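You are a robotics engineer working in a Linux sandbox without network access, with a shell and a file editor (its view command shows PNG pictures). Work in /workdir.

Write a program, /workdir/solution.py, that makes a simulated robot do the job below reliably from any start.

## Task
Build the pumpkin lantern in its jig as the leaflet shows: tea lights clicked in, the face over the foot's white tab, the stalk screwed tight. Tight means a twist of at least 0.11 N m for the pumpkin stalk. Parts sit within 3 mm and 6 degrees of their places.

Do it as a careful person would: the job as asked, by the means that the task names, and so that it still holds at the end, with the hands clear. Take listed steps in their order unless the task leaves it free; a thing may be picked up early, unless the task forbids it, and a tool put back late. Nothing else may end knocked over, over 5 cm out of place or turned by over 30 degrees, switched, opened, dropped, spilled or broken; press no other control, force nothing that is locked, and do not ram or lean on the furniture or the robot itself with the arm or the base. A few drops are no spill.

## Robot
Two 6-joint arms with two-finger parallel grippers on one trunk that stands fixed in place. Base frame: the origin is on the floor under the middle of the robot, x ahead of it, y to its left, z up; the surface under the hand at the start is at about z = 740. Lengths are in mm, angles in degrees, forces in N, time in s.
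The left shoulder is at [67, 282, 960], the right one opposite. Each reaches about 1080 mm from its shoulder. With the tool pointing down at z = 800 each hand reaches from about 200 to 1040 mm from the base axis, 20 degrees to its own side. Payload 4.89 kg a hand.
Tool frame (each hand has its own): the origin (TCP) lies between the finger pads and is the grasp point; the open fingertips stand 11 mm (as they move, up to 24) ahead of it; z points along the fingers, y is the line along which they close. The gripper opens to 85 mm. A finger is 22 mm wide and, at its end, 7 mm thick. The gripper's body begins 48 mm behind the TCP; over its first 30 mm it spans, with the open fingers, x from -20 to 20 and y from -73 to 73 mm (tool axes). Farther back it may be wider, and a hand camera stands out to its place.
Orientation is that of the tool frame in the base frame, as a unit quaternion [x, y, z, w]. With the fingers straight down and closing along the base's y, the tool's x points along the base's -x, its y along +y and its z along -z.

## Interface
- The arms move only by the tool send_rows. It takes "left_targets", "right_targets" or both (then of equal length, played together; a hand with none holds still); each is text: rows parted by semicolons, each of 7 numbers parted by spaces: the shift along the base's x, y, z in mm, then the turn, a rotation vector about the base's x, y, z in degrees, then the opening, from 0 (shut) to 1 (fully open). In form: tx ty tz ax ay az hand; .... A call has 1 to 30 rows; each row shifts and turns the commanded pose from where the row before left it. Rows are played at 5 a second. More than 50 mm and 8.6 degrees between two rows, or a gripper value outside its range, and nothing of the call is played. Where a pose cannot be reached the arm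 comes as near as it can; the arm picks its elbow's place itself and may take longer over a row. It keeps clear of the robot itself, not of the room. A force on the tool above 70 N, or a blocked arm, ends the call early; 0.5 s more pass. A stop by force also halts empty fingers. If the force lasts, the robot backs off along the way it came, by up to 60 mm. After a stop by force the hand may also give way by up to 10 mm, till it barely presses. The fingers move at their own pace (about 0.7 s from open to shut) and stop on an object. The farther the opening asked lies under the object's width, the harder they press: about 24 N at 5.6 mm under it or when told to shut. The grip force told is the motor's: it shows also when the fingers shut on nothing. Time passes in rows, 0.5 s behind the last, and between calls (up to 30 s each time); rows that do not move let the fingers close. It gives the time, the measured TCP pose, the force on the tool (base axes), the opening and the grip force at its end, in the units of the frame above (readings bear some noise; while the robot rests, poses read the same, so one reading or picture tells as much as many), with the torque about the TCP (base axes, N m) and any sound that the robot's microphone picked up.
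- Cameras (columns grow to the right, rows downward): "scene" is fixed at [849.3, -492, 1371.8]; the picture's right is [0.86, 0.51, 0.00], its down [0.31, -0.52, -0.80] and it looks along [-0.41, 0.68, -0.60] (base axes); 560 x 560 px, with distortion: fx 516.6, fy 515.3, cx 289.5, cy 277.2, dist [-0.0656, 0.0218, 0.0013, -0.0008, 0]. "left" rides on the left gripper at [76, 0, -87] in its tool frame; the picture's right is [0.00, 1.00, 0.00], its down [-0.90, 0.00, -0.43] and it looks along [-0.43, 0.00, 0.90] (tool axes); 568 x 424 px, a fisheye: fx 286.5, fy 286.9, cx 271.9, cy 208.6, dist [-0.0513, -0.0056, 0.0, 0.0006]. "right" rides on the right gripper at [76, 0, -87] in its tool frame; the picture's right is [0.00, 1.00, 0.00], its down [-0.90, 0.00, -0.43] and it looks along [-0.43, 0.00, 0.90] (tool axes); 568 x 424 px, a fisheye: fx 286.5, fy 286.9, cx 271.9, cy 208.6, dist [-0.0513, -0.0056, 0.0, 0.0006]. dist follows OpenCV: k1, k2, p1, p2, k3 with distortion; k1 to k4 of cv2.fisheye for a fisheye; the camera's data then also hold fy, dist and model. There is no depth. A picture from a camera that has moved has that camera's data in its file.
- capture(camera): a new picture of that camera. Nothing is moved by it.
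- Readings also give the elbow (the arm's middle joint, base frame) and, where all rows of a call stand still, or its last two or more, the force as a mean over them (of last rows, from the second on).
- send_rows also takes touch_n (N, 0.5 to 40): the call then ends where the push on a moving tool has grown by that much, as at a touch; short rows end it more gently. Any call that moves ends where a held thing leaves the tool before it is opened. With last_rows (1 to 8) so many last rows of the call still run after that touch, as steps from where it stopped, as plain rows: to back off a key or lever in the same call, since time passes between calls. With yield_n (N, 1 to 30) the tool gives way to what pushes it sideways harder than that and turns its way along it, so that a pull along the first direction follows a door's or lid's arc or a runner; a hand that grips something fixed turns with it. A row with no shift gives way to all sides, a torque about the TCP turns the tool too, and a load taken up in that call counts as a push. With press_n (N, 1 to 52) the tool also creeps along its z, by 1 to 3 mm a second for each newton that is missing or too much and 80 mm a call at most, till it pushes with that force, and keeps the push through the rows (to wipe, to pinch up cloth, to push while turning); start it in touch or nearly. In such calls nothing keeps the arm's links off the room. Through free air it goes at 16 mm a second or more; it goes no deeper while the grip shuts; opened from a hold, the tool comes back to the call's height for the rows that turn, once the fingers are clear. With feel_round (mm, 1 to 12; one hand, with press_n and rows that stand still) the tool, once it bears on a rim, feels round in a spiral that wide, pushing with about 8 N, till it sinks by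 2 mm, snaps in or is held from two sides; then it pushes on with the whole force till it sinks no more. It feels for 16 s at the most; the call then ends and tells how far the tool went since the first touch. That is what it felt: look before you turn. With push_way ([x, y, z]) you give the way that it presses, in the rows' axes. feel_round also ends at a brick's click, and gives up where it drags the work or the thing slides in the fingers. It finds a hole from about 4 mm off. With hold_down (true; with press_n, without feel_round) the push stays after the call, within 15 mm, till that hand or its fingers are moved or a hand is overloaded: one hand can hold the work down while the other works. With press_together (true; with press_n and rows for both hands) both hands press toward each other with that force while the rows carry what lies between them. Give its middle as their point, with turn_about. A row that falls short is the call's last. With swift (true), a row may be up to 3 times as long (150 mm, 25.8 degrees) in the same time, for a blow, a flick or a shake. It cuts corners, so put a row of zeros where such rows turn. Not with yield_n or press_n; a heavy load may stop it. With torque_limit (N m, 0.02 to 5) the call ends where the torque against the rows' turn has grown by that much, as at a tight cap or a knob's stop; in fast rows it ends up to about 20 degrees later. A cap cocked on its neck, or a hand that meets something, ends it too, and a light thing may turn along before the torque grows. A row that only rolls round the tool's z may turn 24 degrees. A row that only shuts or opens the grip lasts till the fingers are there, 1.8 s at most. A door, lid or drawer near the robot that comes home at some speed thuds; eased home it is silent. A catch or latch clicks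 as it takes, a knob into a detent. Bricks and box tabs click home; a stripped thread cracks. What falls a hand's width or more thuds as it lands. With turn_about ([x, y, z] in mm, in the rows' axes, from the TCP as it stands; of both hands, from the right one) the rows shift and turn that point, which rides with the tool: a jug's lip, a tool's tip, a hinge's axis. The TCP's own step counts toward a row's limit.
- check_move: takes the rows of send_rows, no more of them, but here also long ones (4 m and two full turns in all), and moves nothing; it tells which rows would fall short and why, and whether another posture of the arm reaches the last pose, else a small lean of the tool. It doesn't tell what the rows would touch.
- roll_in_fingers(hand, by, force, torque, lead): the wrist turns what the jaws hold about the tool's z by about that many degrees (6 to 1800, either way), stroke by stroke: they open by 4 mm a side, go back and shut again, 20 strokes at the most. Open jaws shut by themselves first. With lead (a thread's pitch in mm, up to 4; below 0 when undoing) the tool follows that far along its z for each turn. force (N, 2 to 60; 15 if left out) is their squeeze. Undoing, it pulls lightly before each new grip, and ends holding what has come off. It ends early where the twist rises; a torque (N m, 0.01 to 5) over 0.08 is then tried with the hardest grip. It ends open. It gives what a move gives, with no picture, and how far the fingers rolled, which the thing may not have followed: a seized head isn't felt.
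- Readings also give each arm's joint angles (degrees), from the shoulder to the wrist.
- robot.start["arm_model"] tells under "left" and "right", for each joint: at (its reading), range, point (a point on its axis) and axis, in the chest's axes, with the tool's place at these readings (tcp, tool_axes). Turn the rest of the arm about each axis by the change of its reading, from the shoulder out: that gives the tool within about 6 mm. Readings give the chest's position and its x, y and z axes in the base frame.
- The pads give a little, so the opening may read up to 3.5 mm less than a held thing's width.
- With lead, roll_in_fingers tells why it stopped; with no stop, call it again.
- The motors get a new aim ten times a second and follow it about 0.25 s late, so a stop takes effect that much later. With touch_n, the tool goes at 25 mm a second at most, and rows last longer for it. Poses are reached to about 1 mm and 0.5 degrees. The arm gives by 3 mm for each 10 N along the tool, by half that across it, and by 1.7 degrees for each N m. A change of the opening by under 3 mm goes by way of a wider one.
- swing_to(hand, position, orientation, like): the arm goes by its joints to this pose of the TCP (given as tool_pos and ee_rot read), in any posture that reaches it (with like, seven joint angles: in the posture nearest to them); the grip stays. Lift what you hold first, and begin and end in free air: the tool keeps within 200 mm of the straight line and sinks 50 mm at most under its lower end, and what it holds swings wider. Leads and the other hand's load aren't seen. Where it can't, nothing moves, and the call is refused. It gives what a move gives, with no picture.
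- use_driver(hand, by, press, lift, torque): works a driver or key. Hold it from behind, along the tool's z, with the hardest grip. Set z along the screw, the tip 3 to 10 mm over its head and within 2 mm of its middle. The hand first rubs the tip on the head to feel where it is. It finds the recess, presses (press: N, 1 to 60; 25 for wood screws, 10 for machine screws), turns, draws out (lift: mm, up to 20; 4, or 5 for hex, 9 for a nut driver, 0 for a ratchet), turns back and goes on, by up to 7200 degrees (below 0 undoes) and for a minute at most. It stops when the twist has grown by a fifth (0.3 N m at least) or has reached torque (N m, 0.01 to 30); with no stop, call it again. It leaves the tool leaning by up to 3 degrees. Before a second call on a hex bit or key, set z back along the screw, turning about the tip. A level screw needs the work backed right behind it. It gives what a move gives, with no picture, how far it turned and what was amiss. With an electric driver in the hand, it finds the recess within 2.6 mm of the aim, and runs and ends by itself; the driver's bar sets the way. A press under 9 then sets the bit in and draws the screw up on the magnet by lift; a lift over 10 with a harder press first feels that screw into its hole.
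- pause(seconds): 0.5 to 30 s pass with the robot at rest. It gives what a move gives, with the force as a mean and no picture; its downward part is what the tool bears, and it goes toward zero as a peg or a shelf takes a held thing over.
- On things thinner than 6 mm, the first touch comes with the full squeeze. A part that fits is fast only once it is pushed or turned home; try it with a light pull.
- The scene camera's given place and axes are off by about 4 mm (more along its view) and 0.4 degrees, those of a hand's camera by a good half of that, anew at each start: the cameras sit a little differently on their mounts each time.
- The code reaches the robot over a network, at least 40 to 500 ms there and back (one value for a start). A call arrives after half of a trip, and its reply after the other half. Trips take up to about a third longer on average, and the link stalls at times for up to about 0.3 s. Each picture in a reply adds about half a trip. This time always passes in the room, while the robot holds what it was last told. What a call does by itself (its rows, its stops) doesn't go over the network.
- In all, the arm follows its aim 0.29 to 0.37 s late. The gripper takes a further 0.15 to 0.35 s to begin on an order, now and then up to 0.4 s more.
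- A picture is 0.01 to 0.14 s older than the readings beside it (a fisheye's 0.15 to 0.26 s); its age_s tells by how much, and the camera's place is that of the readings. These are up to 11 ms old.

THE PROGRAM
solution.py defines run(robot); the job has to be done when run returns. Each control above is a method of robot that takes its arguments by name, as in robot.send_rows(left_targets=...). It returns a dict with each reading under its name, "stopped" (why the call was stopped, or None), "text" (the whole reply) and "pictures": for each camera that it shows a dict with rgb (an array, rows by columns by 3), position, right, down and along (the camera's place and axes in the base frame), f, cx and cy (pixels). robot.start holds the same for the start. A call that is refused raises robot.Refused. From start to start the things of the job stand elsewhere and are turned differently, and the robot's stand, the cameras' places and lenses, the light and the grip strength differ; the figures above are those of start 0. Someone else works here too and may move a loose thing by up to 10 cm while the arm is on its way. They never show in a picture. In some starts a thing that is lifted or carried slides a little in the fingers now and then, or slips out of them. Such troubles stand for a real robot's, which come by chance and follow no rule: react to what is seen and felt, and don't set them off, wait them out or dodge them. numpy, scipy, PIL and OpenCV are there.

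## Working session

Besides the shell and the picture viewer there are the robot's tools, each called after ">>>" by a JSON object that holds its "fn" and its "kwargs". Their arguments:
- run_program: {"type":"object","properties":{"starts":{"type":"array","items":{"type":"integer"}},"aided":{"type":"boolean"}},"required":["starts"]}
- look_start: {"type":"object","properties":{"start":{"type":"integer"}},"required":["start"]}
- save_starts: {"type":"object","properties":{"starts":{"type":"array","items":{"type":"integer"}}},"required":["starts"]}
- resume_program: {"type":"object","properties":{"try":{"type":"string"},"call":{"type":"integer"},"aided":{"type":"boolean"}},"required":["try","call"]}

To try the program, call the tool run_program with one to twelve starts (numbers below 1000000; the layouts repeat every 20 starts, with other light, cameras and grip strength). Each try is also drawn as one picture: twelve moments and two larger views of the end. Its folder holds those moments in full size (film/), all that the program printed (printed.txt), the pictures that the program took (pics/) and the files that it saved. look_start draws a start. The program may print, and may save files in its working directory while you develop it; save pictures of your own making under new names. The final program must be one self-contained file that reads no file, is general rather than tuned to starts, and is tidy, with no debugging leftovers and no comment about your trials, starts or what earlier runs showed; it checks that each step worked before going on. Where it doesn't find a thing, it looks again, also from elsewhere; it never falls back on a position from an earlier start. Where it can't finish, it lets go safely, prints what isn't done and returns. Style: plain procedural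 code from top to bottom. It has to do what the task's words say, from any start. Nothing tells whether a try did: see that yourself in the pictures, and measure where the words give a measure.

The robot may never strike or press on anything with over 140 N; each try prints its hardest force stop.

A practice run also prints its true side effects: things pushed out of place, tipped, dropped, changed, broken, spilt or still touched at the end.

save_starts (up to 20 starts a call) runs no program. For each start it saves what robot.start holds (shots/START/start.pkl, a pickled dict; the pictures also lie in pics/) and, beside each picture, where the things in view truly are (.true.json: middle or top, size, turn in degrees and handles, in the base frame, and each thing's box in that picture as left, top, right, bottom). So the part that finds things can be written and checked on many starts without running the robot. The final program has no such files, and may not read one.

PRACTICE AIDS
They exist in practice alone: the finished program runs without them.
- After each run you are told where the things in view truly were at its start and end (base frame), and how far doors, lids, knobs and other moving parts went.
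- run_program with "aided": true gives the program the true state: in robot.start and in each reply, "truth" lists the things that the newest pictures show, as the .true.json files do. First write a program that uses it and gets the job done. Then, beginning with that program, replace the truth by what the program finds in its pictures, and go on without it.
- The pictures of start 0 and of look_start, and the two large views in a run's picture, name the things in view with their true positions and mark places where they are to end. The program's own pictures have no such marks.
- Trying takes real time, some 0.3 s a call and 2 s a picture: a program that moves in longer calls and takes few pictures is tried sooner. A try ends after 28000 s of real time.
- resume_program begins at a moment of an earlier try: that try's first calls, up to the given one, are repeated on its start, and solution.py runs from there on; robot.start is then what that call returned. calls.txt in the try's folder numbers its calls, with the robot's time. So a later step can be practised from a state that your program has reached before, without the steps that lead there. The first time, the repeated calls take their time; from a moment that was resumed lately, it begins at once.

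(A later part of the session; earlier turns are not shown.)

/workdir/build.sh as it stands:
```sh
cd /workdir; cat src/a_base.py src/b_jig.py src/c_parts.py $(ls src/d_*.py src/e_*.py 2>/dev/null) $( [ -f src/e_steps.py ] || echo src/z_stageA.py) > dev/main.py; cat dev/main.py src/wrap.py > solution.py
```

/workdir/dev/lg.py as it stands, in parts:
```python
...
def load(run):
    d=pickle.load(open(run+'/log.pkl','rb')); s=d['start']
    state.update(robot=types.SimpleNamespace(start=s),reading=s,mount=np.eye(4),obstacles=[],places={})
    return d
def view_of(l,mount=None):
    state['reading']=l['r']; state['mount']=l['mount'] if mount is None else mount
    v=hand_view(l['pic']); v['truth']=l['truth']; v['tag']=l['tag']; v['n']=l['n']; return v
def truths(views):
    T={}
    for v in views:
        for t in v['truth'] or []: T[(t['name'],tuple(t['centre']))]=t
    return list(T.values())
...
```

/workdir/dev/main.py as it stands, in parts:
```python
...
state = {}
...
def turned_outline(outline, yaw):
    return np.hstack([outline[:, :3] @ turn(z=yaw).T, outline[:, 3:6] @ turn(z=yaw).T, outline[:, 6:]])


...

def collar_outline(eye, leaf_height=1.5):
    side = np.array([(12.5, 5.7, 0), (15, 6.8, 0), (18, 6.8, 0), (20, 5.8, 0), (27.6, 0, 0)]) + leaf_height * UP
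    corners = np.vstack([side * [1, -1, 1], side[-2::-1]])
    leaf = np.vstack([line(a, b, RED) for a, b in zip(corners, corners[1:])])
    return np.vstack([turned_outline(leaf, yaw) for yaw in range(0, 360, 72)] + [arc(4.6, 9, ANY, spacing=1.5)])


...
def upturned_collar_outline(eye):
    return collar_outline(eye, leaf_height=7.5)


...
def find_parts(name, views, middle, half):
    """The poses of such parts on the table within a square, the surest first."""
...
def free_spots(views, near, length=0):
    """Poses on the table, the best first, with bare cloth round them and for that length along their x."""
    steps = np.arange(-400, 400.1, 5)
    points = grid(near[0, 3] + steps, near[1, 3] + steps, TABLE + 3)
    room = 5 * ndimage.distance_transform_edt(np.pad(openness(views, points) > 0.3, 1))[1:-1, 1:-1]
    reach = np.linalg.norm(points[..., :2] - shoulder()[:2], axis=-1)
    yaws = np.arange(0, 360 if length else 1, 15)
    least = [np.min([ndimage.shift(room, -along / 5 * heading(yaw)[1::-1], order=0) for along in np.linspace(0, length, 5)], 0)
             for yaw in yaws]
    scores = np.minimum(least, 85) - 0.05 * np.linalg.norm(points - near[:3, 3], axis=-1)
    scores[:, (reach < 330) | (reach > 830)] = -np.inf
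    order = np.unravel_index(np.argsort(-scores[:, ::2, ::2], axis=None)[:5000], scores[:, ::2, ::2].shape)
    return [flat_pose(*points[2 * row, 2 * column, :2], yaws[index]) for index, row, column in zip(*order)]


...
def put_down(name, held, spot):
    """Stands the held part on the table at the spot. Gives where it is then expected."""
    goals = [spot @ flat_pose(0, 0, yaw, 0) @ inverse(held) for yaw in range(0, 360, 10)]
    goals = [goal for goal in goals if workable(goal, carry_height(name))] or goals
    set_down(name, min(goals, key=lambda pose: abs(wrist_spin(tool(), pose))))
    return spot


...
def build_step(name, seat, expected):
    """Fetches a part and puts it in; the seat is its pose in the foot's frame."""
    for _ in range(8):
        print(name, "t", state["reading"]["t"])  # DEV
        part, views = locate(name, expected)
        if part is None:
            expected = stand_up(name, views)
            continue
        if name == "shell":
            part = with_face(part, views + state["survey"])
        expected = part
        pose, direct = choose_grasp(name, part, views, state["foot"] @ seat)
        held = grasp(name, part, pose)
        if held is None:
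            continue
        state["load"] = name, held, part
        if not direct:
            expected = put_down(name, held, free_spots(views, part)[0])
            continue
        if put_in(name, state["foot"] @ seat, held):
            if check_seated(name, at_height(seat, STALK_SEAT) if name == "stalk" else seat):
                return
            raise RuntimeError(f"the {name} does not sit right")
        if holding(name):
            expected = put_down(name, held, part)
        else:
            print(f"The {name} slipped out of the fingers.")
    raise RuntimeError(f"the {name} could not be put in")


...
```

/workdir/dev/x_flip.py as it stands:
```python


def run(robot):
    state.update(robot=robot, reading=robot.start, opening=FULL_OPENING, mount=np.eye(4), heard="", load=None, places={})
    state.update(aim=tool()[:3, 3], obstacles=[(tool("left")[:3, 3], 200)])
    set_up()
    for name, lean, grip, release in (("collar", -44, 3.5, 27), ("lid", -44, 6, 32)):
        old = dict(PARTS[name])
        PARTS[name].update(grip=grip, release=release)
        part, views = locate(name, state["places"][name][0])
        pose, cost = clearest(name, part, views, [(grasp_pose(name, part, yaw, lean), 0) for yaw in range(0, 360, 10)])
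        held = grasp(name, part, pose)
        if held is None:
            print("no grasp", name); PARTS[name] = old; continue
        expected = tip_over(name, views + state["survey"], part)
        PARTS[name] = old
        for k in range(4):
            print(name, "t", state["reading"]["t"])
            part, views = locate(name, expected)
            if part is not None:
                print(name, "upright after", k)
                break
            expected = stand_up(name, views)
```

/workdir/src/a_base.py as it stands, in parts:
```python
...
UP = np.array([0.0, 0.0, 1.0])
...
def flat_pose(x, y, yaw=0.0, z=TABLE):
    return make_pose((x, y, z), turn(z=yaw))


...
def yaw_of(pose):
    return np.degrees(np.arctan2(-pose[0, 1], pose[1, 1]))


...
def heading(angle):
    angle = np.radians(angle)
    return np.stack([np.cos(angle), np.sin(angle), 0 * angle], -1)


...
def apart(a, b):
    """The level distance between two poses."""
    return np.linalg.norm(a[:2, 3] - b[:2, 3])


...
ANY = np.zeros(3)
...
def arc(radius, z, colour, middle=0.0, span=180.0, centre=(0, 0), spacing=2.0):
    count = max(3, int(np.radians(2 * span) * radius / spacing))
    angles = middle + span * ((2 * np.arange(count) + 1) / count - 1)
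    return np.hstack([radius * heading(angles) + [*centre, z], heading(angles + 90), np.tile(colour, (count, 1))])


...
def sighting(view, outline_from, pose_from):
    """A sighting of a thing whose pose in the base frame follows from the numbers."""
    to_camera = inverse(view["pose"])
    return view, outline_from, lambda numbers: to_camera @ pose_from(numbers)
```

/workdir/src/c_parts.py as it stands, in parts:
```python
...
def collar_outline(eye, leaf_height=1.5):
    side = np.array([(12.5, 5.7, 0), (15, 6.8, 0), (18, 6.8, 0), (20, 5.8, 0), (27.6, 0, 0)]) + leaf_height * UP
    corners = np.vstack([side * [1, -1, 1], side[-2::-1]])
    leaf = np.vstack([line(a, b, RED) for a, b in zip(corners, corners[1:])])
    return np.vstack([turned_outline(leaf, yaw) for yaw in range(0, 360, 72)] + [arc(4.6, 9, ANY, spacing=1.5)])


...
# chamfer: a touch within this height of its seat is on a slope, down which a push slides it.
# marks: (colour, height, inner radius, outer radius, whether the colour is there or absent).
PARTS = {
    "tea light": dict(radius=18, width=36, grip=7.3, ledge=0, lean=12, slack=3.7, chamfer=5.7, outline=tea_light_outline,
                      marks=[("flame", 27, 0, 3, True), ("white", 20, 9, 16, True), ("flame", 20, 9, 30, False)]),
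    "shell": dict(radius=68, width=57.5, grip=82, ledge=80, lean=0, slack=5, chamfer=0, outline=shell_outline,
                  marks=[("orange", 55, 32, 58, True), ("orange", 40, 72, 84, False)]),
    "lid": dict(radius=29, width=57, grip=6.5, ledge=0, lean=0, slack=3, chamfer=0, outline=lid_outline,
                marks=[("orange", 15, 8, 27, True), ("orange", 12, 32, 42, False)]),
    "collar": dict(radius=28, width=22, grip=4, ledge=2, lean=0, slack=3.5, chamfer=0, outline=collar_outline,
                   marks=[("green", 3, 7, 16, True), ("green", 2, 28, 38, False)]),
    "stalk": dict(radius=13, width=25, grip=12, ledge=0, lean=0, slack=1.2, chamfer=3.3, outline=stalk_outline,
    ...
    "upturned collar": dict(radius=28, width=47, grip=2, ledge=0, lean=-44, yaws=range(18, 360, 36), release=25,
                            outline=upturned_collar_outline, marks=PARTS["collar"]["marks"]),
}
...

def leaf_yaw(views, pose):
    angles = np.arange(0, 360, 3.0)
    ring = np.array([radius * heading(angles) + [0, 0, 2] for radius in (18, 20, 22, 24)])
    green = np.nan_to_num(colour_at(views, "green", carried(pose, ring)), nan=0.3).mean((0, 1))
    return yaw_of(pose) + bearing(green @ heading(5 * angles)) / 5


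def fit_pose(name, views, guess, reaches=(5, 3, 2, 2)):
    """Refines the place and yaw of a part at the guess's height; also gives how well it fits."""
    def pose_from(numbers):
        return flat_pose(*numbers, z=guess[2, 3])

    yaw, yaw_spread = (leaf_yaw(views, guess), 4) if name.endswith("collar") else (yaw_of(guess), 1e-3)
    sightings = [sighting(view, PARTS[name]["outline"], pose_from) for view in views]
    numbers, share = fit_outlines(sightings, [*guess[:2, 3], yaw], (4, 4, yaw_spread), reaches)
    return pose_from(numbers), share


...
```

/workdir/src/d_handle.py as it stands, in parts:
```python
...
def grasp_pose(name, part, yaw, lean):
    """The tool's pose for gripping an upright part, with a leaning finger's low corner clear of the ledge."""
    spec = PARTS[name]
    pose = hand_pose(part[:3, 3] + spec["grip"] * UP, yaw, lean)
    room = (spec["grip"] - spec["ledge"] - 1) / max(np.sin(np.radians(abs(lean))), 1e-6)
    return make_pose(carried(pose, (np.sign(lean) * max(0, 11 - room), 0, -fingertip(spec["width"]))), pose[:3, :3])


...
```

View /workdir/dev/a.png

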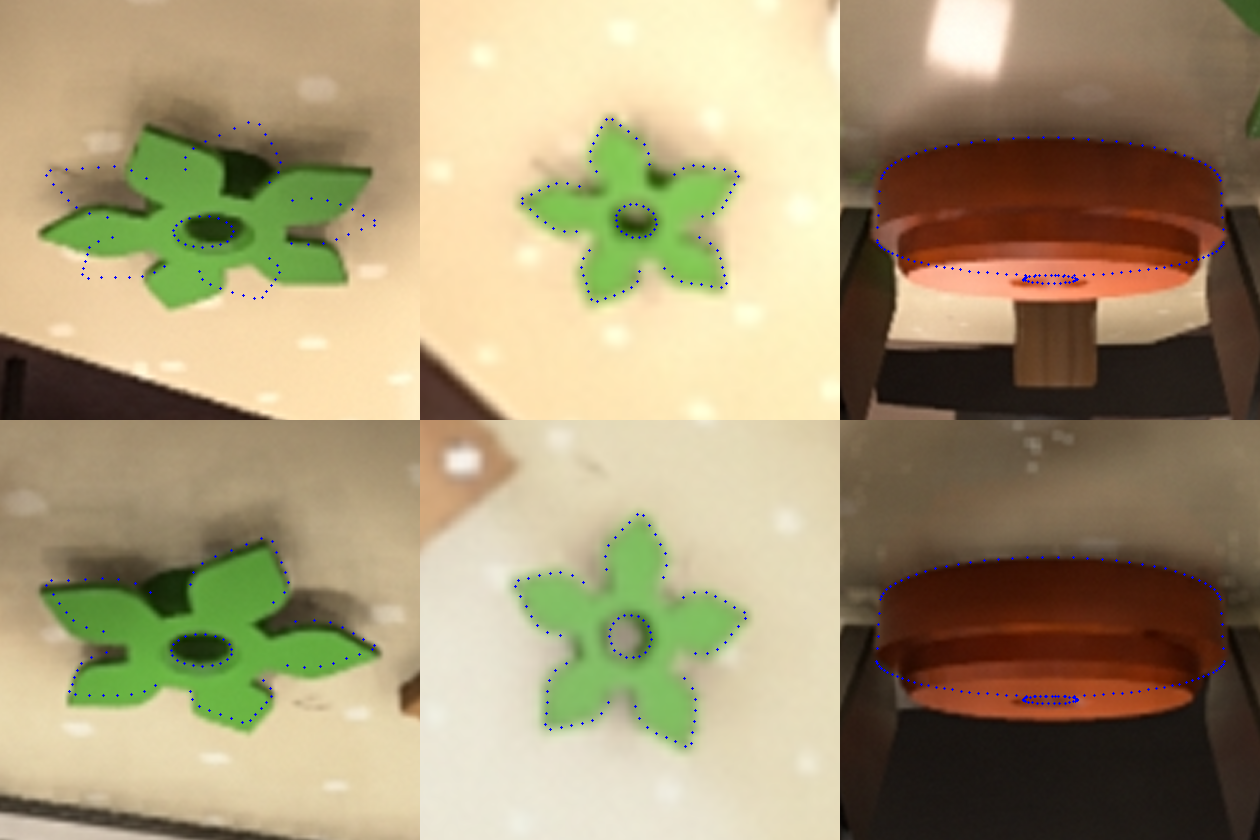

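View /workdir/runs/032_start8/film.png

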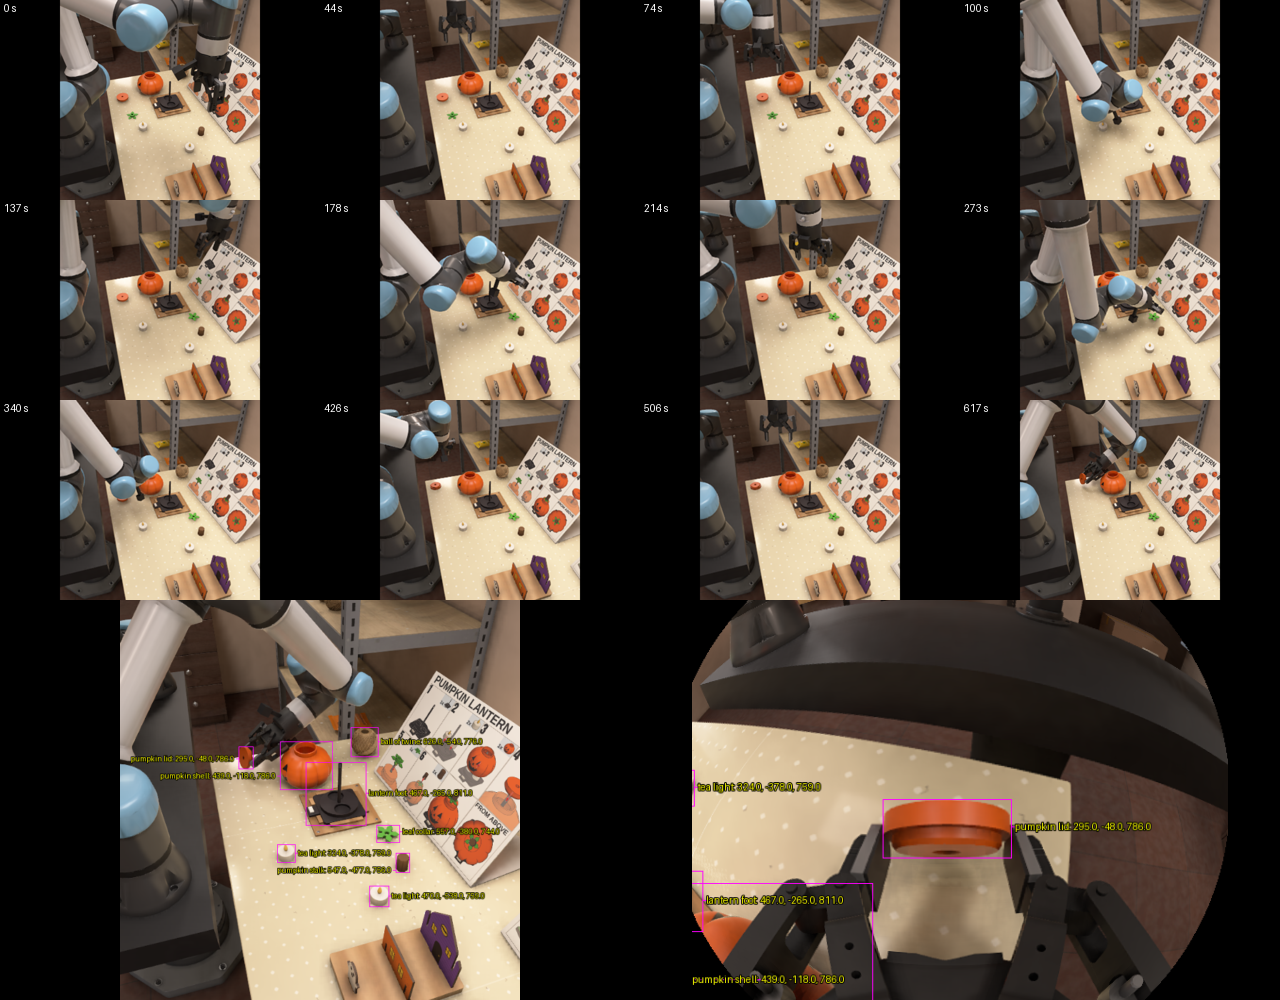

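```bash
cd /workdir && python3 - <<'E'
def sub(path, old, new, count=1):
    s=open(path).read(); assert s.count(old)>=1, (path, old); open(path,'w').write(s.replace(old,new,count))
a,c,d,e='src/a_base.py','src/c_parts.py','src/d_handle.py','src/e_steps.py'
sub(c,'''def leaf_yaw(views, pose):
    angles = np.arange(0, 360, 3.0)
    ring = np.array([radius * heading(angles) + [0, 0, 2] for radius in (18, 20, 22, 24)])''','''def leaf_yaw(views, pose, height):
    angles = np.arange(0, 360, 3.0)
    ring = np.array([radius * heading(angles) + height * UP for radius in (18, 20, 22, 24)])''')
sub(c,'''    yaw, yaw_spread = (leaf_yaw(views, guess), 4) if name.endswith("collar") else (yaw_of(guess), 1e-3)
    sightings = [sighting(view, PARTS[name]["outline"], pose_from) for view in views]
''','''    spec = PARTS[name]
    yaw, yaw_spread = (leaf_yaw(views, guess, spec["leaves"]), 4) if "leaves" in spec else (yaw_of(guess), 1e-3)
    sightings = [sighting(view, spec["outline"], pose_from) for view in views]
''')
sub(c,'''chamfer=0, outline=collar_outline,
                   marks=''','''chamfer=0, outline=collar_outline,
                   leaves=2, marks=''')
sub(c,'''                            outline=upturned_collar_outline, marks=''','''                            outline=upturned_collar_outline, leaves=8, marks=''')
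sub(c,'''# marks: (colour''','''# leaves: their height, if it has any.
# marks: (colour''')
E
sh build.sh; cat > dev/t35.py <<'E'
from lg import *
cases=[]
for r in ('0','3','8','14','16','5'):
    d=load('runs/032_start'+r); L=d['log']
    I=[i for i,l in enumerate(L) if l['tag'].startswith('grasp/stand_up')]
    i=I[0]; S=[view_of(l) for l in L[i-7:i]]; v=view_of(L[i])
    t=[t for t in truths(S) if t['name']=='leaf collar'][-1]
    cases.append((S,v,fit_pose('upturned collar',S,flat_pose(*t['centre'][:2]))[0]))
def mk(lo,hi,hole):
    def f(eye):
        o=collar_outline(eye,hi)
        leaf=o[:,6:].any(1)
        n=np.cross(o[:,3:6],UP)
        near=((eye-o[:,:3])*n).sum(1)>0
        o[leaf&near,2]=lo
        if hole is None: return o[leaf]
        return np.vstack([o[leaf],arc(hole[0],hole[1],ANY,spacing=1.5)])
    return f
for lo,hi,hole in ((7.5,7.5,(4.6,9)),(8.5,8.5,(4.6,9)),(9,9,(4.6,9)),(7,9,(4.6,9)),(6.5,9,(4.6,9)),(7,9,None),(7,9,(4.6,7.5)),(7,9,(6.5,9))):
    PARTS['upturned collar']['outline']=mk(lo,hi,hole)
    F=[fit_pose('upturned collar',[v],P,(8,5,3,2,2)) for S,v,P in cases]
    print(lo,hi,hole,np.round([fit_pose('upturned collar',S,P)[1] for S,v,P in cases],2),np.round([f[1] for f in F],2),np.round([apart(f[0],c[2]) for f,c in zip(F,cases)],1))
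E
cd dev; OMP_NUM_THREADS=1 python3 -c "import os; os.chdir('..'); import sys; sys.path.insert(0,'dev'); exec(open('dev/t35.py').read())"
```

```text
Traceback (most recent call last):
  File "<string>", line 1, in <module>
    import os; os.chdir('..'); import sys; sys.path.insert(0,'dev'); exec(open('dev/t35.py').read())
                                                                     ~~~~^^^^^^^^^^^^^^^^^^^^^^^^^^^
  File "<string>", line 7, in <module>
IndexError: list index out of range
```

```bash
cd /workdir && sed -i "s/t=\[t for t in truths(S) if t\['name'\]=='leaf collar'\]\[-1\]/t=[t for t in truths([view_of(l) for l in L[i-11:i+3]]) if t['name']=='leaf collar'][-1]/" dev/t35.py; cat > dev/py <<'E'
cd /workdir; OMP_NUM_THREADS=1 python3 -c "import sys; sys.path.insert(0,'dev'); sys.argv=sys.argv[1:]; exec(open(sys.argv[0]).read())" "$@"
E
sh dev/py dev/t35.py
```

```text
Traceback (most recent call last):
  File "<string>", line 1, in <module>
    import sys; sys.path.insert(0,'dev'); sys.argv=sys.argv[1:]; exec(open(sys.argv[0]).read())
                                                                 ~~~~^^^^^^^^^^^^^^^^^^^^^^^^^^
  File "<string>", line 7, in <module>
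IndexError: list index out of range
```

```bash
cd /workdir && python3 - <<'E'
s=open('dev/t35.py').read()
i=s.index("    t=[t for"); j=s.index("def mk")
s=s[:i]+'''    state['foot']=flat_pose(0,0); cases.append((S,v,find_parts('upturned collar',S,v['tool'][:3,3],100)[0]))
'''+s[j:]
open('dev/t35.py','w').write(s)
E
sh dev/py dev/t35.py
```

```text
   cand upturned collar [ 603.8 -145.7] 33 0.95 0.82 1.0
   cand upturned collar [592.6 -38.5] 34 0.96 0.81 0.97
   cand upturned collar [ 555.3 -382.5] -28 0.95 0.83 0.96
   cand upturned collar [ 568.4 -191. ] 28 0.95 0.79 1.0
   cand upturned collar [ 552.9 -197.6] 36 0.97 0.8 0.96
   cand upturned collar [629.1 -91.4] -26 0.91 0.8 0.96
7.5 7.5 (4.6, 9) [0.82 0.81 0.83 0.79 0.8  0.8 ] [0.45 0.49 0.47 0.51 0.45 0.47] [0.3 1.  1.7 1.1 1.5 0.8]
8.5 8.5 (4.6, 9) [0.82 0.82 0.82 0.77 0.77 0.83] [0.62 0.61 0.6  0.62 0.6  0.55] [1.6 2.1 2.5 2.3 2.6 2. ]
9 9 (4.6, 9) [0.8  0.82 0.81 0.76 0.76 0.82] [0.57 0.55 0.57 0.54 0.54 0.52] [2.  2.7 3.  2.8 3.1 2.5]
7 9 (4.6, 9) [0.86 0.84 0.82 0.81 0.83 0.84] [0.67 0.64 0.69 0.7  0.69 0.62] [0.5 0.1 0.9 0.2 0.4 0.5]
6.5 9 (4.6, 9) [0.87 0.84 0.83 0.82 0.84 0.84] [0.67 0.65 0.64 0.69 0.69 0.6 ] [0.9 0.4 0.8 0.4 0.1 0.7]
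7 9 None [0.88 0.88 0.87 0.86 0.81 0.85] [0.83 0.83 0.83 0.86 0.84 0.71] [0.5 0.  0.9 0.2 0.4 0.6]
7 9 (4.6, 7.5) [0.84 0.83 0.8  0.81 0.82 0.8 ] [0.88 0.83 0.84 0.87 0.88 0.78] [0.6 0.3 0.9 0.2 0.4 0.5]
7 9 (6.5, 9) [0.84 0.75 0.84 0.83 0.76 0.82] [0.85 0.82 0.81 0.82 0.85 0.75] [0.6 0.1 0.9 0.3 0.4 0.5]
```

```bash
cd /workdir && python3 - <<'E'
def sub(path, old, new, count=1):
    s=open(path).read(); assert s.count(old)>=1, (path, old); open(path,'w').write(s.replace(old,new,count))
a,c,d,e='src/a_base.py','src/c_parts.py','src/d_handle.py','src/e_steps.py'
sub(c,'''def collar_outline(eye, leaf_height=1.5):
    side = np.array([(12.5, 5.7, 0), (15, 6.8, 0), (18, 6.8, 0), (20, 5.8, 0), (27.6, 0, 0)]) + leaf_height * UP
''','''def leaves_outline(z):
    side = np.array([(12.5, 5.7, z), (15, 6.8, z), (18, 6.8, z), (20, 5.8, z), (27.6, 0, z)])
''')
sub(c,'''    return np.vstack([turned_outline(leaf, yaw) for yaw in range(0, 360, 72)] + [arc(4.6, 9, ANY, spacing=1.5)])
''','''    return np.vstack([turned_outline(leaf, yaw) for yaw in range(0, 360, 72)])


def collar_outline(eye):
    return np.vstack([leaves_outline(1.5), arc(4.6, 9, ANY, spacing=1.5)])
''')
sub(c,'''    return collar_outline(eye, leaf_height=7.5)
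''','''    leaves = leaves_outline(9)
    near_side = (np.cross(leaves[:, 3:6], UP) * (eye - leaves[:, :3])).sum(1) > 0
    leaves[near_side, 2] = 7
    return np.vstack([leaves, arc(4.6, 7.5, ANY, spacing=1.5)])
''')
sub(d,'''    scores = np.minimum(least, 85) - 0.05 * np.linalg.norm(points - near[:3, 3], axis=-1)
    scores[:, (reach < 330) | (reach > 830)] = -np.inf
    order = np.unravel_index(np.argsort(-scores[:, ::2, ::2], axis=None)[:5000], scores[:, ::2, ::2].shape)
    return [flat_pose(*points[2 * row, 2 * column, :2], yaws[index]) for index, row, column in zip(*order)]
''','''    scores = np.minimum(least, 85) - 0.05 * np.linalg.norm(points - near[:3, 3], axis=-1)
    fit = np.argwhere((np.array(least) > (60 if length else 35)) & (reach > 330) & (reach < 830))
    for index, row, column in fit[np.argsort(-scores[tuple(fit.T)])]:
        yield flat_pose(*points[row, column, :2], yaws[index])
''')
sub(e,'put_down(name, held, free_spots(views, part)[0])','put_down(name, held, next(free_spots(views, part), part))')
E
sed -i 's/(("collar", -44, 3.5, 27), ("lid", -44, 6, 32))/(("collar", -44, 3.5, 27),)/; s/for k in range(4)/for k in range(3)/' dev/x_flip.py
sh build.sh; cat dev/main.py dev/x_flip.py src/wrap.py > solution.py
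```

```text
(no output)
```

>>> {"fn": "run_program", "kwargs": {"starts": [0,3,8,14,16,5], "aided": true}}

```text
start 0: the program ran to its end; ended at 204 s after 96 calls; force stops 0; side effects: lantern leaves is still touched; picture: runs/033_start0/film.png
truly, at the start (base frame, mm): pumpkin shell middle [463.0, 272.0, 786.0], turned -10.0 degrees; pumpkin lid middle [428.0, 84.0, 748.0], turned 122.0 degrees; leaf collar middle [584.0, -50.0, 744.0], turned 114.0 degrees; tea light middle [662.0, -89.0, 759.0], turned -173.0 degrees; tea light middle [716.0, -33.0, 759.0], turned 58.0 degrees; pumpkin stalk middle [485.0, 3.0, 756.0], turned -135.0 degrees; ball of twine middle [522.0, 418.0, 776.0], turned -46.0 degrees; ghost middle [813.0, -233.0, 778.0], turned -45.0 degrees; lantern foot middle [588.0, 143.0, 811.0], turned -45.0 degrees; house side middle [866.0, -180.0, 779.0], turned -45.0 degrees; leaflet middle [792.0, 275.0, 873.0], turned -49.0 degrees; door gable middle [919.0, -127.0, 811.0], turned -45.0 degrees; slotted block middle [866.0, -180.0, 748.0], turned -45.0 degrees
truly, at the end (base frame, mm): pumpkin shell middle [463.0, 272.0, 786.0], turned -10.0 degrees; pumpkin lid middle [428.0, 84.0, 748.0], turned 122.0 degrees; leaf collar middle [595.0, -145.0, 745.0], turned 173.0 degrees; tea light middle [662.0, -89.0, 759.0], turned -173.0 degrees; tea light middle [716.0, -33.0, 759.0], turned 58.0 degrees; pumpkin stalk middle [485.0, 3.0, 756.0], turned -135.0 degrees; ghost middle [813.0, -233.0, 778.0], turned -45.0 degrees; slotted block middle [866.0, -180.0, 748.0], turned -45.0 degrees; house side middle [866.0, -180.0, 779.0], turned -45.0 degrees; lantern foot middle [588.0, 143.0, 811.0], turned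 -45.0 degrees; door gable middle [919.0, -127.0, 811.0], turned -45.0 degrees; house roof middle [916.0, -407.0, 789.0], turned -45.0 degrees
The collar is not where it was; looking around. | The collar lies upside down; turning it over. | RuntimeError('there is no room to turn the upturned collar over')
wall 280 cpu 15 sim 204 calls 96 pics 24

start 3: the program ran to its end; ended at 255 s after 129 calls; force stops 0; side effects: house front is still touched; lantern leaves is still touched; picture: runs/033_start3/film.png
truly, at the start (base frame, mm): pumpkin shell middle [520.0, 265.0, 786.0], turned -55.0 degrees; pumpkin lid middle [291.0, 23.0, 748.0], turned -103.0 degrees; leaf collar middle [497.0, -71.0, 744.0], turned -97.0 degrees; tea light middle [355.0, 141.0, 759.0], turned -40.0 degrees; tea light middle [503.0, -217.0, 759.0], turned -22.0 degrees; pumpkin stalk middle [425.0, -46.0, 756.0], turned -89.0 degrees; door gable middle [560.0, -340.0, 811.0], turned -90.0 degrees; ball of twine middle [649.0, 318.0, 776.0], turned -97.0 degrees; house side middle [485.0, -340.0, 779.0], turned -90.0 degrees; lantern foot middle [517.0, 85.0, 811.0], turned -90.0 degrees; slotted block middle [485.0, -340.0, 748.0], turned -90.0 degrees; ghost middle [410.0, -340.0, 778.0], turned -90.0 degrees; leaflet middle [844.0, 36.0, 873.0], turned -98.0 degrees
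truly, at the end (base frame, mm): pumpkin shell middle [520.0, 265.0, 786.0], turned -55.0 degrees; pumpkin lid middle [291.0, 23.0, 748.0], turned -103.0 degrees; leaf collar middle [653.0, -24.0, 816.0], turned -168.0 degrees; tea light middle [355.0, 141.0, 759.0], turned -40.0 degrees; tea light middle [503.0, -217.0, 759.0], turned -22.0 degrees; pumpkin stalk middle [425.0, -46.0, 756.0], turned -89.0 degrees; leaflet middle [844.0, 36.0, 873.0], turned -98.0 degrees; lantern foot middle [517.0, 85.0, 811.0], turned -90.0 degrees; door gable middle [561.0, -338.0, 811.0], turned -90.0 degrees; house side middle [485.0, -339.0, 779.0], turned -90.0 degrees; slotted block middle [485.0, -339.0, 748.0], turned -90.0 degrees; ball of twine middle [649.0, 318.0, 776.0], turned -97.0 degrees; ghost middle [410.0, -339.0, 778.0], turned -90.0 degrees
The collar is not where it was; looking around. | The collar lies upside down; turning it over. | The collar lies upside down; turning it over. | RuntimeError('the upturned collar could not be set down')
wall 351 cpu 18 sim 255 calls 129 pics 32

start 8: the program ran to its end; ended at 101 s after 39 calls; force stops 0; side effects: lantern leaves is still touched; picture: runs/033_start8/film.png
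truly, at the start (base frame, mm): pumpkin shell middle [424.0, -120.0, 786.0], turned -88.0 degrees; pumpkin lid middle [272.0, -155.0, 748.0], turned 67.0 degrees; leaf collar middle [295.0, -286.0, 744.0], turned 77.0 degrees; tea light middle [324.0, -378.0, 759.0], turned 107.0 degrees; tea light middle [470.0, -538.0, 759.0], turned 83.0 degrees; pumpkin stalk middle [547.0, -477.0, 756.0], turned 131.0 degrees; ball of twine middle [626.0, -54.0, 776.0], turned -86.0 degrees; door gable middle [510.0, -690.0, 811.0], turned -90.0 degrees; house side middle [435.0, -690.0, 779.0], turned -90.0 degrees; ghost middle [360.0, -690.0, 778.0], turned -90.0 degrees; slotted block middle [435.0, -690.0, 748.0], turned -90.0 degrees; lantern foot middle [467.0, -265.0, 811.0], turned -90.0 degrees; leaflet middle [729.0, -352.0, 873.0], turned -85.0 degrees; garden base middle [480.0, -885.0, 748.0], turned -90.0 degrees; house roof middle [310.0, -885.0, 789.0], turned -90.0 degrees
truly, at the end (base frame, mm): pumpkin shell middle [424.0, -120.0, 786.0], turned -88.0 degrees; pumpkin lid middle [272.0, -155.0, 748.0], turned 67.0 degrees; leaf collar middle [295.0, -286.0, 745.0], turned 77.0 degrees; tea light middle [324.0, -378.0, 759.0], turned 107.0 degrees; tea light middle [470.0, -538.0, 759.0], turned 83.0 degrees; pumpkin stalk middle [547.0, -477.0, 756.0], turned 131.0 degrees; lantern foot middle [467.0, -265.0, 811.0], turned -90.0 degrees; ghost middle [360.0, -690.0, 778.0], turned -90.0 degrees; ball of twine middle [626.0, -54.0, 776.0], turned -86.0 degrees; house side middle [435.0, -690.0, 779.0], turned -90.0 degrees; slotted block middle [435.0, -690.0, 748.0], turned -90.0 degrees; leaflet middle [729.0, -352.0, 873.0], turned -85.0 degrees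; door gable middle [510.0, -690.0, 811.0], turned -90.0 degrees
RuntimeError('there is no room to turn the collar over')
wall 142 cpu 11 sim 101 calls 39 pics 11

start 14: the program ran to its end; ended at 222 s after 114 calls; force stops 0; side effects: none; picture: runs/033_start14/film.png
truly, at the start (base frame, mm): pumpkin shell middle [480.0, 164.0, 786.0], turned -177.0 degrees; pumpkin lid middle [364.0, 57.0, 748.0], turned -68.0 degrees; leaf collar middle [700.0, -73.0, 744.0], turned -125.0 degrees; tea light middle [595.0, -114.0, 759.0], turned -152.0 degrees; tea light middle [394.0, -27.0, 759.0], turned 18.0 degrees; pumpkin stalk middle [857.0, -117.0, 756.0], turned -73.0 degrees; ball of twine middle [582.0, 317.0, 776.0], turned -44.0 degrees; lantern foot middle [624.0, 37.0, 811.0], turned -45.0 degrees; ball of twine middle [343.0, 598.0, 1067.0], turned -85.0 degrees; ghost middle [849.0, -339.0, 778.0], turned -45.0 degrees; house side middle [902.0, -286.0, 779.0], turned -45.0 degrees; door gable middle [955.0, -233.0, 811.0], turned -45.0 degrees; slotted block middle [902.0, -286.0, 748.0], turned -45.0 degrees
truly, at the end (base frame, mm): pumpkin shell middle [480.0, 164.0, 786.0], turned -177.0 degrees; pumpkin lid middle [364.0, 57.0, 748.0], turned -68.0 degrees; leaf collar middle [717.0, -79.0, 744.0], turned -24.0 degrees; tea light middle [595.0, -114.0, 759.0], turned -152.0 degrees; tea light middle [394.0, -27.0, 759.0], turned 18.0 degrees; pumpkin stalk middle [857.0, -117.0, 756.0], turned -73.0 degrees; door gable middle [955.0, -233.0, 811.0], turned -45.0 degrees; house side middle [902.0, -286.0, 779.0], turned -45.0 degrees; lantern foot middle [624.0, 37.0, 811.0], turned -45.0 degrees; ghost middle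 [849.0, -339.0, 778.0], turned -45.0 degrees; slotted block middle [902.0, -286.0, 748.0], turned -45.0 degrees; leaflet middle [862.0, 180.0, 873.0], turned -55.0 degrees
The collar is not where it was; looking around. | The collar lies upside down; turning it over. | The collar is not where it was; looking around. | collar upright after 1
wall 309 cpu 13 sim 222 calls 114 pics 28

start 16: the program ran to its end; ended at 207 s after 104 calls; force stops 0; side effects: none; picture: runs/033_start16/film.png
truly, at the start (base frame, mm): pumpkin shell middle [422.0, 172.0, 786.0], turned -154.0 degrees; pumpkin lid middle [434.0, -66.0, 748.0], turned -142.0 degrees; leaf collar middle [861.0, 5.0, 744.0], turned 37.0 degrees; tea light middle [755.0, -196.0, 759.0], turned 38.0 degrees; tea light middle [548.0, -82.0, 759.0], turned -9.0 degrees; pumpkin stalk middle [648.0, -46.0, 756.0], turned -172.0 degrees; ball of twine middle [521.0, 317.0, 776.0], turned -23.0 degrees; ghost middle [813.0, -304.0, 778.0], turned -45.0 degrees; lantern foot middle [588.0, 72.0, 811.0], turned -45.0 degrees; house side middle [866.0, -251.0, 779.0], turned -45.0 degrees; door gable middle [919.0, -198.0, 811.0], turned -45.0 degrees; slotted block middle [866.0, -251.0, 748.0], turned -45.0 degrees
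truly, at the end (base frame, mm): pumpkin shell middle [422.0, 172.0, 786.0], turned -154.0 degrees; pumpkin lid middle [434.0, -66.0, 748.0], turned -142.0 degrees; leaf collar middle [572.0, -170.0, 744.0], turned -112.0 degrees; tea light middle [755.0, -196.0, 759.0], turned 38.0 degrees; tea light middle [548.0, -82.0, 759.0], turned -9.0 degrees; pumpkin stalk middle [648.0, -46.0, 756.0], turned -172.0 degrees; ghost middle [813.0, -304.0, 778.0], turned -45.0 degrees; house side middle [866.0, -251.0, 779.0], turned -45.0 degrees; slotted block middle [866.0, -251.0, 748.0], turned -45.0 degrees; door gable middle [919.0, -198.0, 811.0], turned -45.0 degrees; house roof middle [916.0, -477.0, 789.0], turned -45.0 degrees
The collar is not where it was; looking around. | The collar lies upside down; turning it over. | The collar is not where it was; looking around. | collar upright after 1
wall 301 cpu 16 sim 207 calls 104 pics 28

start 5: the program ran to its end; ended at 322 s after 167 calls; force stops 0; side effects: none; picture: runs/033_start5/film.png
truly, at the start (base frame, mm): pumpkin shell middle [540.0, -30.0, 786.0], turned 130.0 degrees; pumpkin lid middle [374.0, 182.0, 748.0], turned 49.0 degrees; leaf collar middle [800.0, -113.0, 744.0], turned 153.0 degrees; tea light middle [504.0, 183.0, 759.0], turned -153.0 degrees; tea light middle [707.0, -39.0, 759.0], turned -141.0 degrees; pumpkin stalk middle [795.0, 105.0, 756.0], turned 86.0 degrees; ball of twine middle [529.0, 327.0, 776.0], turned -56.0 degrees; ghost middle [849.0, -269.0, 778.0], turned -45.0 degrees; house side middle [902.0, -216.0, 779.0], turned -45.0 degrees; lantern foot middle [624.0, 107.0, 811.0], turned -45.0 degrees; slotted block middle [902.0, -216.0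, 748.0], turned -45.0 degrees; door gable middle [955.0, -163.0, 811.0], turned -45.0 degrees; house roof middle [951.0, -442.0, 789.0], turned -45.0 degrees
truly, at the end (base frame, mm): pumpkin shell middle [540.0, -30.0, 786.0], turned 130.0 degrees; pumpkin lid middle [374.0, 182.0, 748.0], turned 49.0 degrees; leaf collar middle [664.0, -135.0, 744.0], turned -5.0 degrees; tea light middle [504.0, 183.0, 759.0], turned -153.0 degrees; tea light middle [707.0, -39.0, 759.0], turned -141.0 degrees; pumpkin stalk middle [795.0, 105.0, 756.0], turned 86.0 degrees; ghost middle [849.0, -269.0, 778.0], turned -45.0 degrees; house side middle [902.0, -216.0, 779.0], turned -45.0 degrees; slotted block middle [902.0, -216.0, 748.0], turned -45.0 degrees; door gable middle [955.0, -163.0, 811.0], turned -45.0 degrees; lantern foot middle [624.0, 107.0, 811.0], turned -45.0 degrees; house roof middle [951.0, -442.0, 789.0], turned -45.0 degrees
The collar is not where it was; looking around. | The collar lies upside down; turning it over. | The collar lies upside down; turning it over. | The collar lies upside down; turning it over.
wall 406 cpu 20 sim 322 calls 167 pics 39
```

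```bash
cd /workdir && for r in 0 3 14 16 5; do echo == $r; sed -n '/grasp collar/,$p' runs/033_start$r/out.txt | grep -v "cand " | cut -c1-120| head -40; grep "stopped" runs/033_start$r/moves.txt | cut -c1-130; done; grep -n " w \(4\|5\|3\)[0-9]\.[0-9] [1-9][0-9]" runs/033_start5/moves.txt | cut -c1-130 | head -30
```

```text
== 0
   grasp collar cost 0.11 yaw 140 direct True
   hover [585.19 -51.38] 0.48
   gripped [ 1.88  0.27 -1.81] 0.49 w 22.1 [14.57  0.2  24.57]
collar t 126.5
The collar is not where it was; looking around.
The collar lies upside down; turning it over.
   grasp upturned collar cost 0.0 yaw -99 direct True
   hover [ 593.76 -144.55] 0.87
   gripped [-2.36 -0.06  2.25] 0.35 w 47.5 [ 8.43 -0.06 25.69]
   tip_over:1019 < stand_up:1035 < run:1321 < run:1353
RuntimeError('there is no room to turn the upturned collar over')
    t 122.8 [613.8, -166.9, 765.5] F [-0.5, 0.4, 0.9] T [0.03, -0.01, -0.04] w 22.1 23.4 q7 23.1 stopped in row 12 (right hand): t
== 3
   grasp collar cost 0.0 yaw 50 direct True
   hover [497.33 -67.74] 0.54
   gripped [ 2.04  0.03 -1.97] 0.49 w 22.1 [15.16 -0.11 25.11]
collar t 115.8
The collar is not where it was; looking around.
The collar lies upside down; turning it over.
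   grasp upturned collar cost 0.0 yaw 30 direct True
   hover [575.9  -41.17] 0.83
collar t 190.2
The collar lies upside down; turning it over.
   grasp upturned collar cost 0.0 yaw 36 direct True
   hover [548.34 -42.41] 0.89
   gripped [-1.17  1.74  1.12] 0.37 w 47.9 [ 9.37  1.74 24.13]
   set_down:998 < tip_over:1017 < stand_up:1035 < run:1321 < run:1353
RuntimeError('the upturned collar could not be set down')
    t 112.2 [586.1, -58.4, 767.9] F [-0.1, 0.0, 0.1] T [0.01, 0.03, -0.01] w 22.1 40.5 q7 43.8 stopped in row 9 (right hand): the 
    t 255.1 [659.6, -43.9, 817.7] F [-1.1, 0.4, 0.4] T [-0.01, -0.03, 0.02] w 47.9 39.8 q7 96.1 stopped in row 3 (right hand): the
== 14
   grasp collar cost 0.48 yaw 100 direct True
   hover [700.82 -70.46] 0.47
   gripped [ 1.39 -0.11 -1.35] 0.46 w 21.4 [13.33 -0.33 24.94]
collar t 104.2
The collar is not where it was; looking around.
The collar lies upside down; turning it over.
   grasp upturned collar cost 0.0 yaw -132 direct True
   hover [ 577.05 -199.83] 0.85
   gripped [-0.99  0.43  0.97] 0.3 w 47.6 [10.62  0.4  23.75]
collar t 199.1
The collar is not where it was; looking around.
collar upright after 1
    t 100.5 [589.9, -212.5, 768.6] F [-0.2, -0.3, 0.9] T [0.04, 0.02, 0.0] w 21.4 23.7 q7 20.1 stopped in row 9 (right hand): the 
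    t 195.6 [716.3, -84.1, 767.9] F [-0.1, 0.1, 0.9] T [0.03, -0.02, 0.03] w 47.6 22.6 q7 87.5 stopped in row 7 (right hand): the 
== 16
   grasp collar cost 0.0 yaw 0 direct True
   hover [859.14   3.09] 0.57
   gripped [ 2.02 -0.17 -1.96] 0.49 w 21.7 [14.34 -0.09 24.13]
collar t 113.8
The collar is not where it was; looking around.
The collar lies upside down; turning it over.
   grasp upturned collar cost 0.0 yaw -142 direct True
   hover [ 553.71 -200.09] 0.85
   gripped [-3.1  -0.67  2.99] 0.38 w 48.1 [ 7.65 -0.75 25.56]
collar t 185.9
The collar is not where it was; looking around.
collar upright after 1
    t 110.3 [583.0, -181.5, 763.5] F [0.2, -0.1, 0.0] T [-0.05, 0.05, -0.02] w 21.7 43.9 q7 -6.6 stopped in row 14 (right hand): t
    t 184.4 [566.6, -199.0, 945.9] F [0.1, 0.9, -0.8] T [0.01, 0.01, -0.02] w 16.0 2.0 q7 158.2 stopped in row 10 (right hand): th
== 5
   grasp collar cost 0.0 yaw 0 direct True
   hover [ 803.09 -114.5 ] 0.53
   gripped [ 1.85  0.35 -1.8 ] 0.47 w 22.3 [14.69  0.43 24.9 ]
collar t 109.3
The collar is not where it was; looking around.
The collar lies upside down; turning it over.
   grasp upturned collar cost 0.0 yaw -138 direct True
   hover [ 644.12 -197.45] 0.87
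collar t 190.1
The collar lies upside down; turning it over.
   grasp upturned collar cost 0.0 yaw -134 direct True
   hover [ 649.14 -201.27] 0.87
collar t 254.6
The collar lies upside down; turning it over.
   grasp upturned collar cost 0.0 yaw 124 direct True
   hover [ 670.94 -131.1 ] 0.8
    t 105.8 [661.5, -208.8, 767.6] F [0.5, -0.6, 0.7] T [0.0, 0.02, -0.01] w 22.3 28.8 q7 21.0 stopped in row 10 (right hand): the
142:    t 186.0 [650.4, -190.0, 769.4] F [-3.9, 3.3, 13.6] T [-0.18, 0.04, -0.06] w 38.6 28.0 q7 160.6  
```

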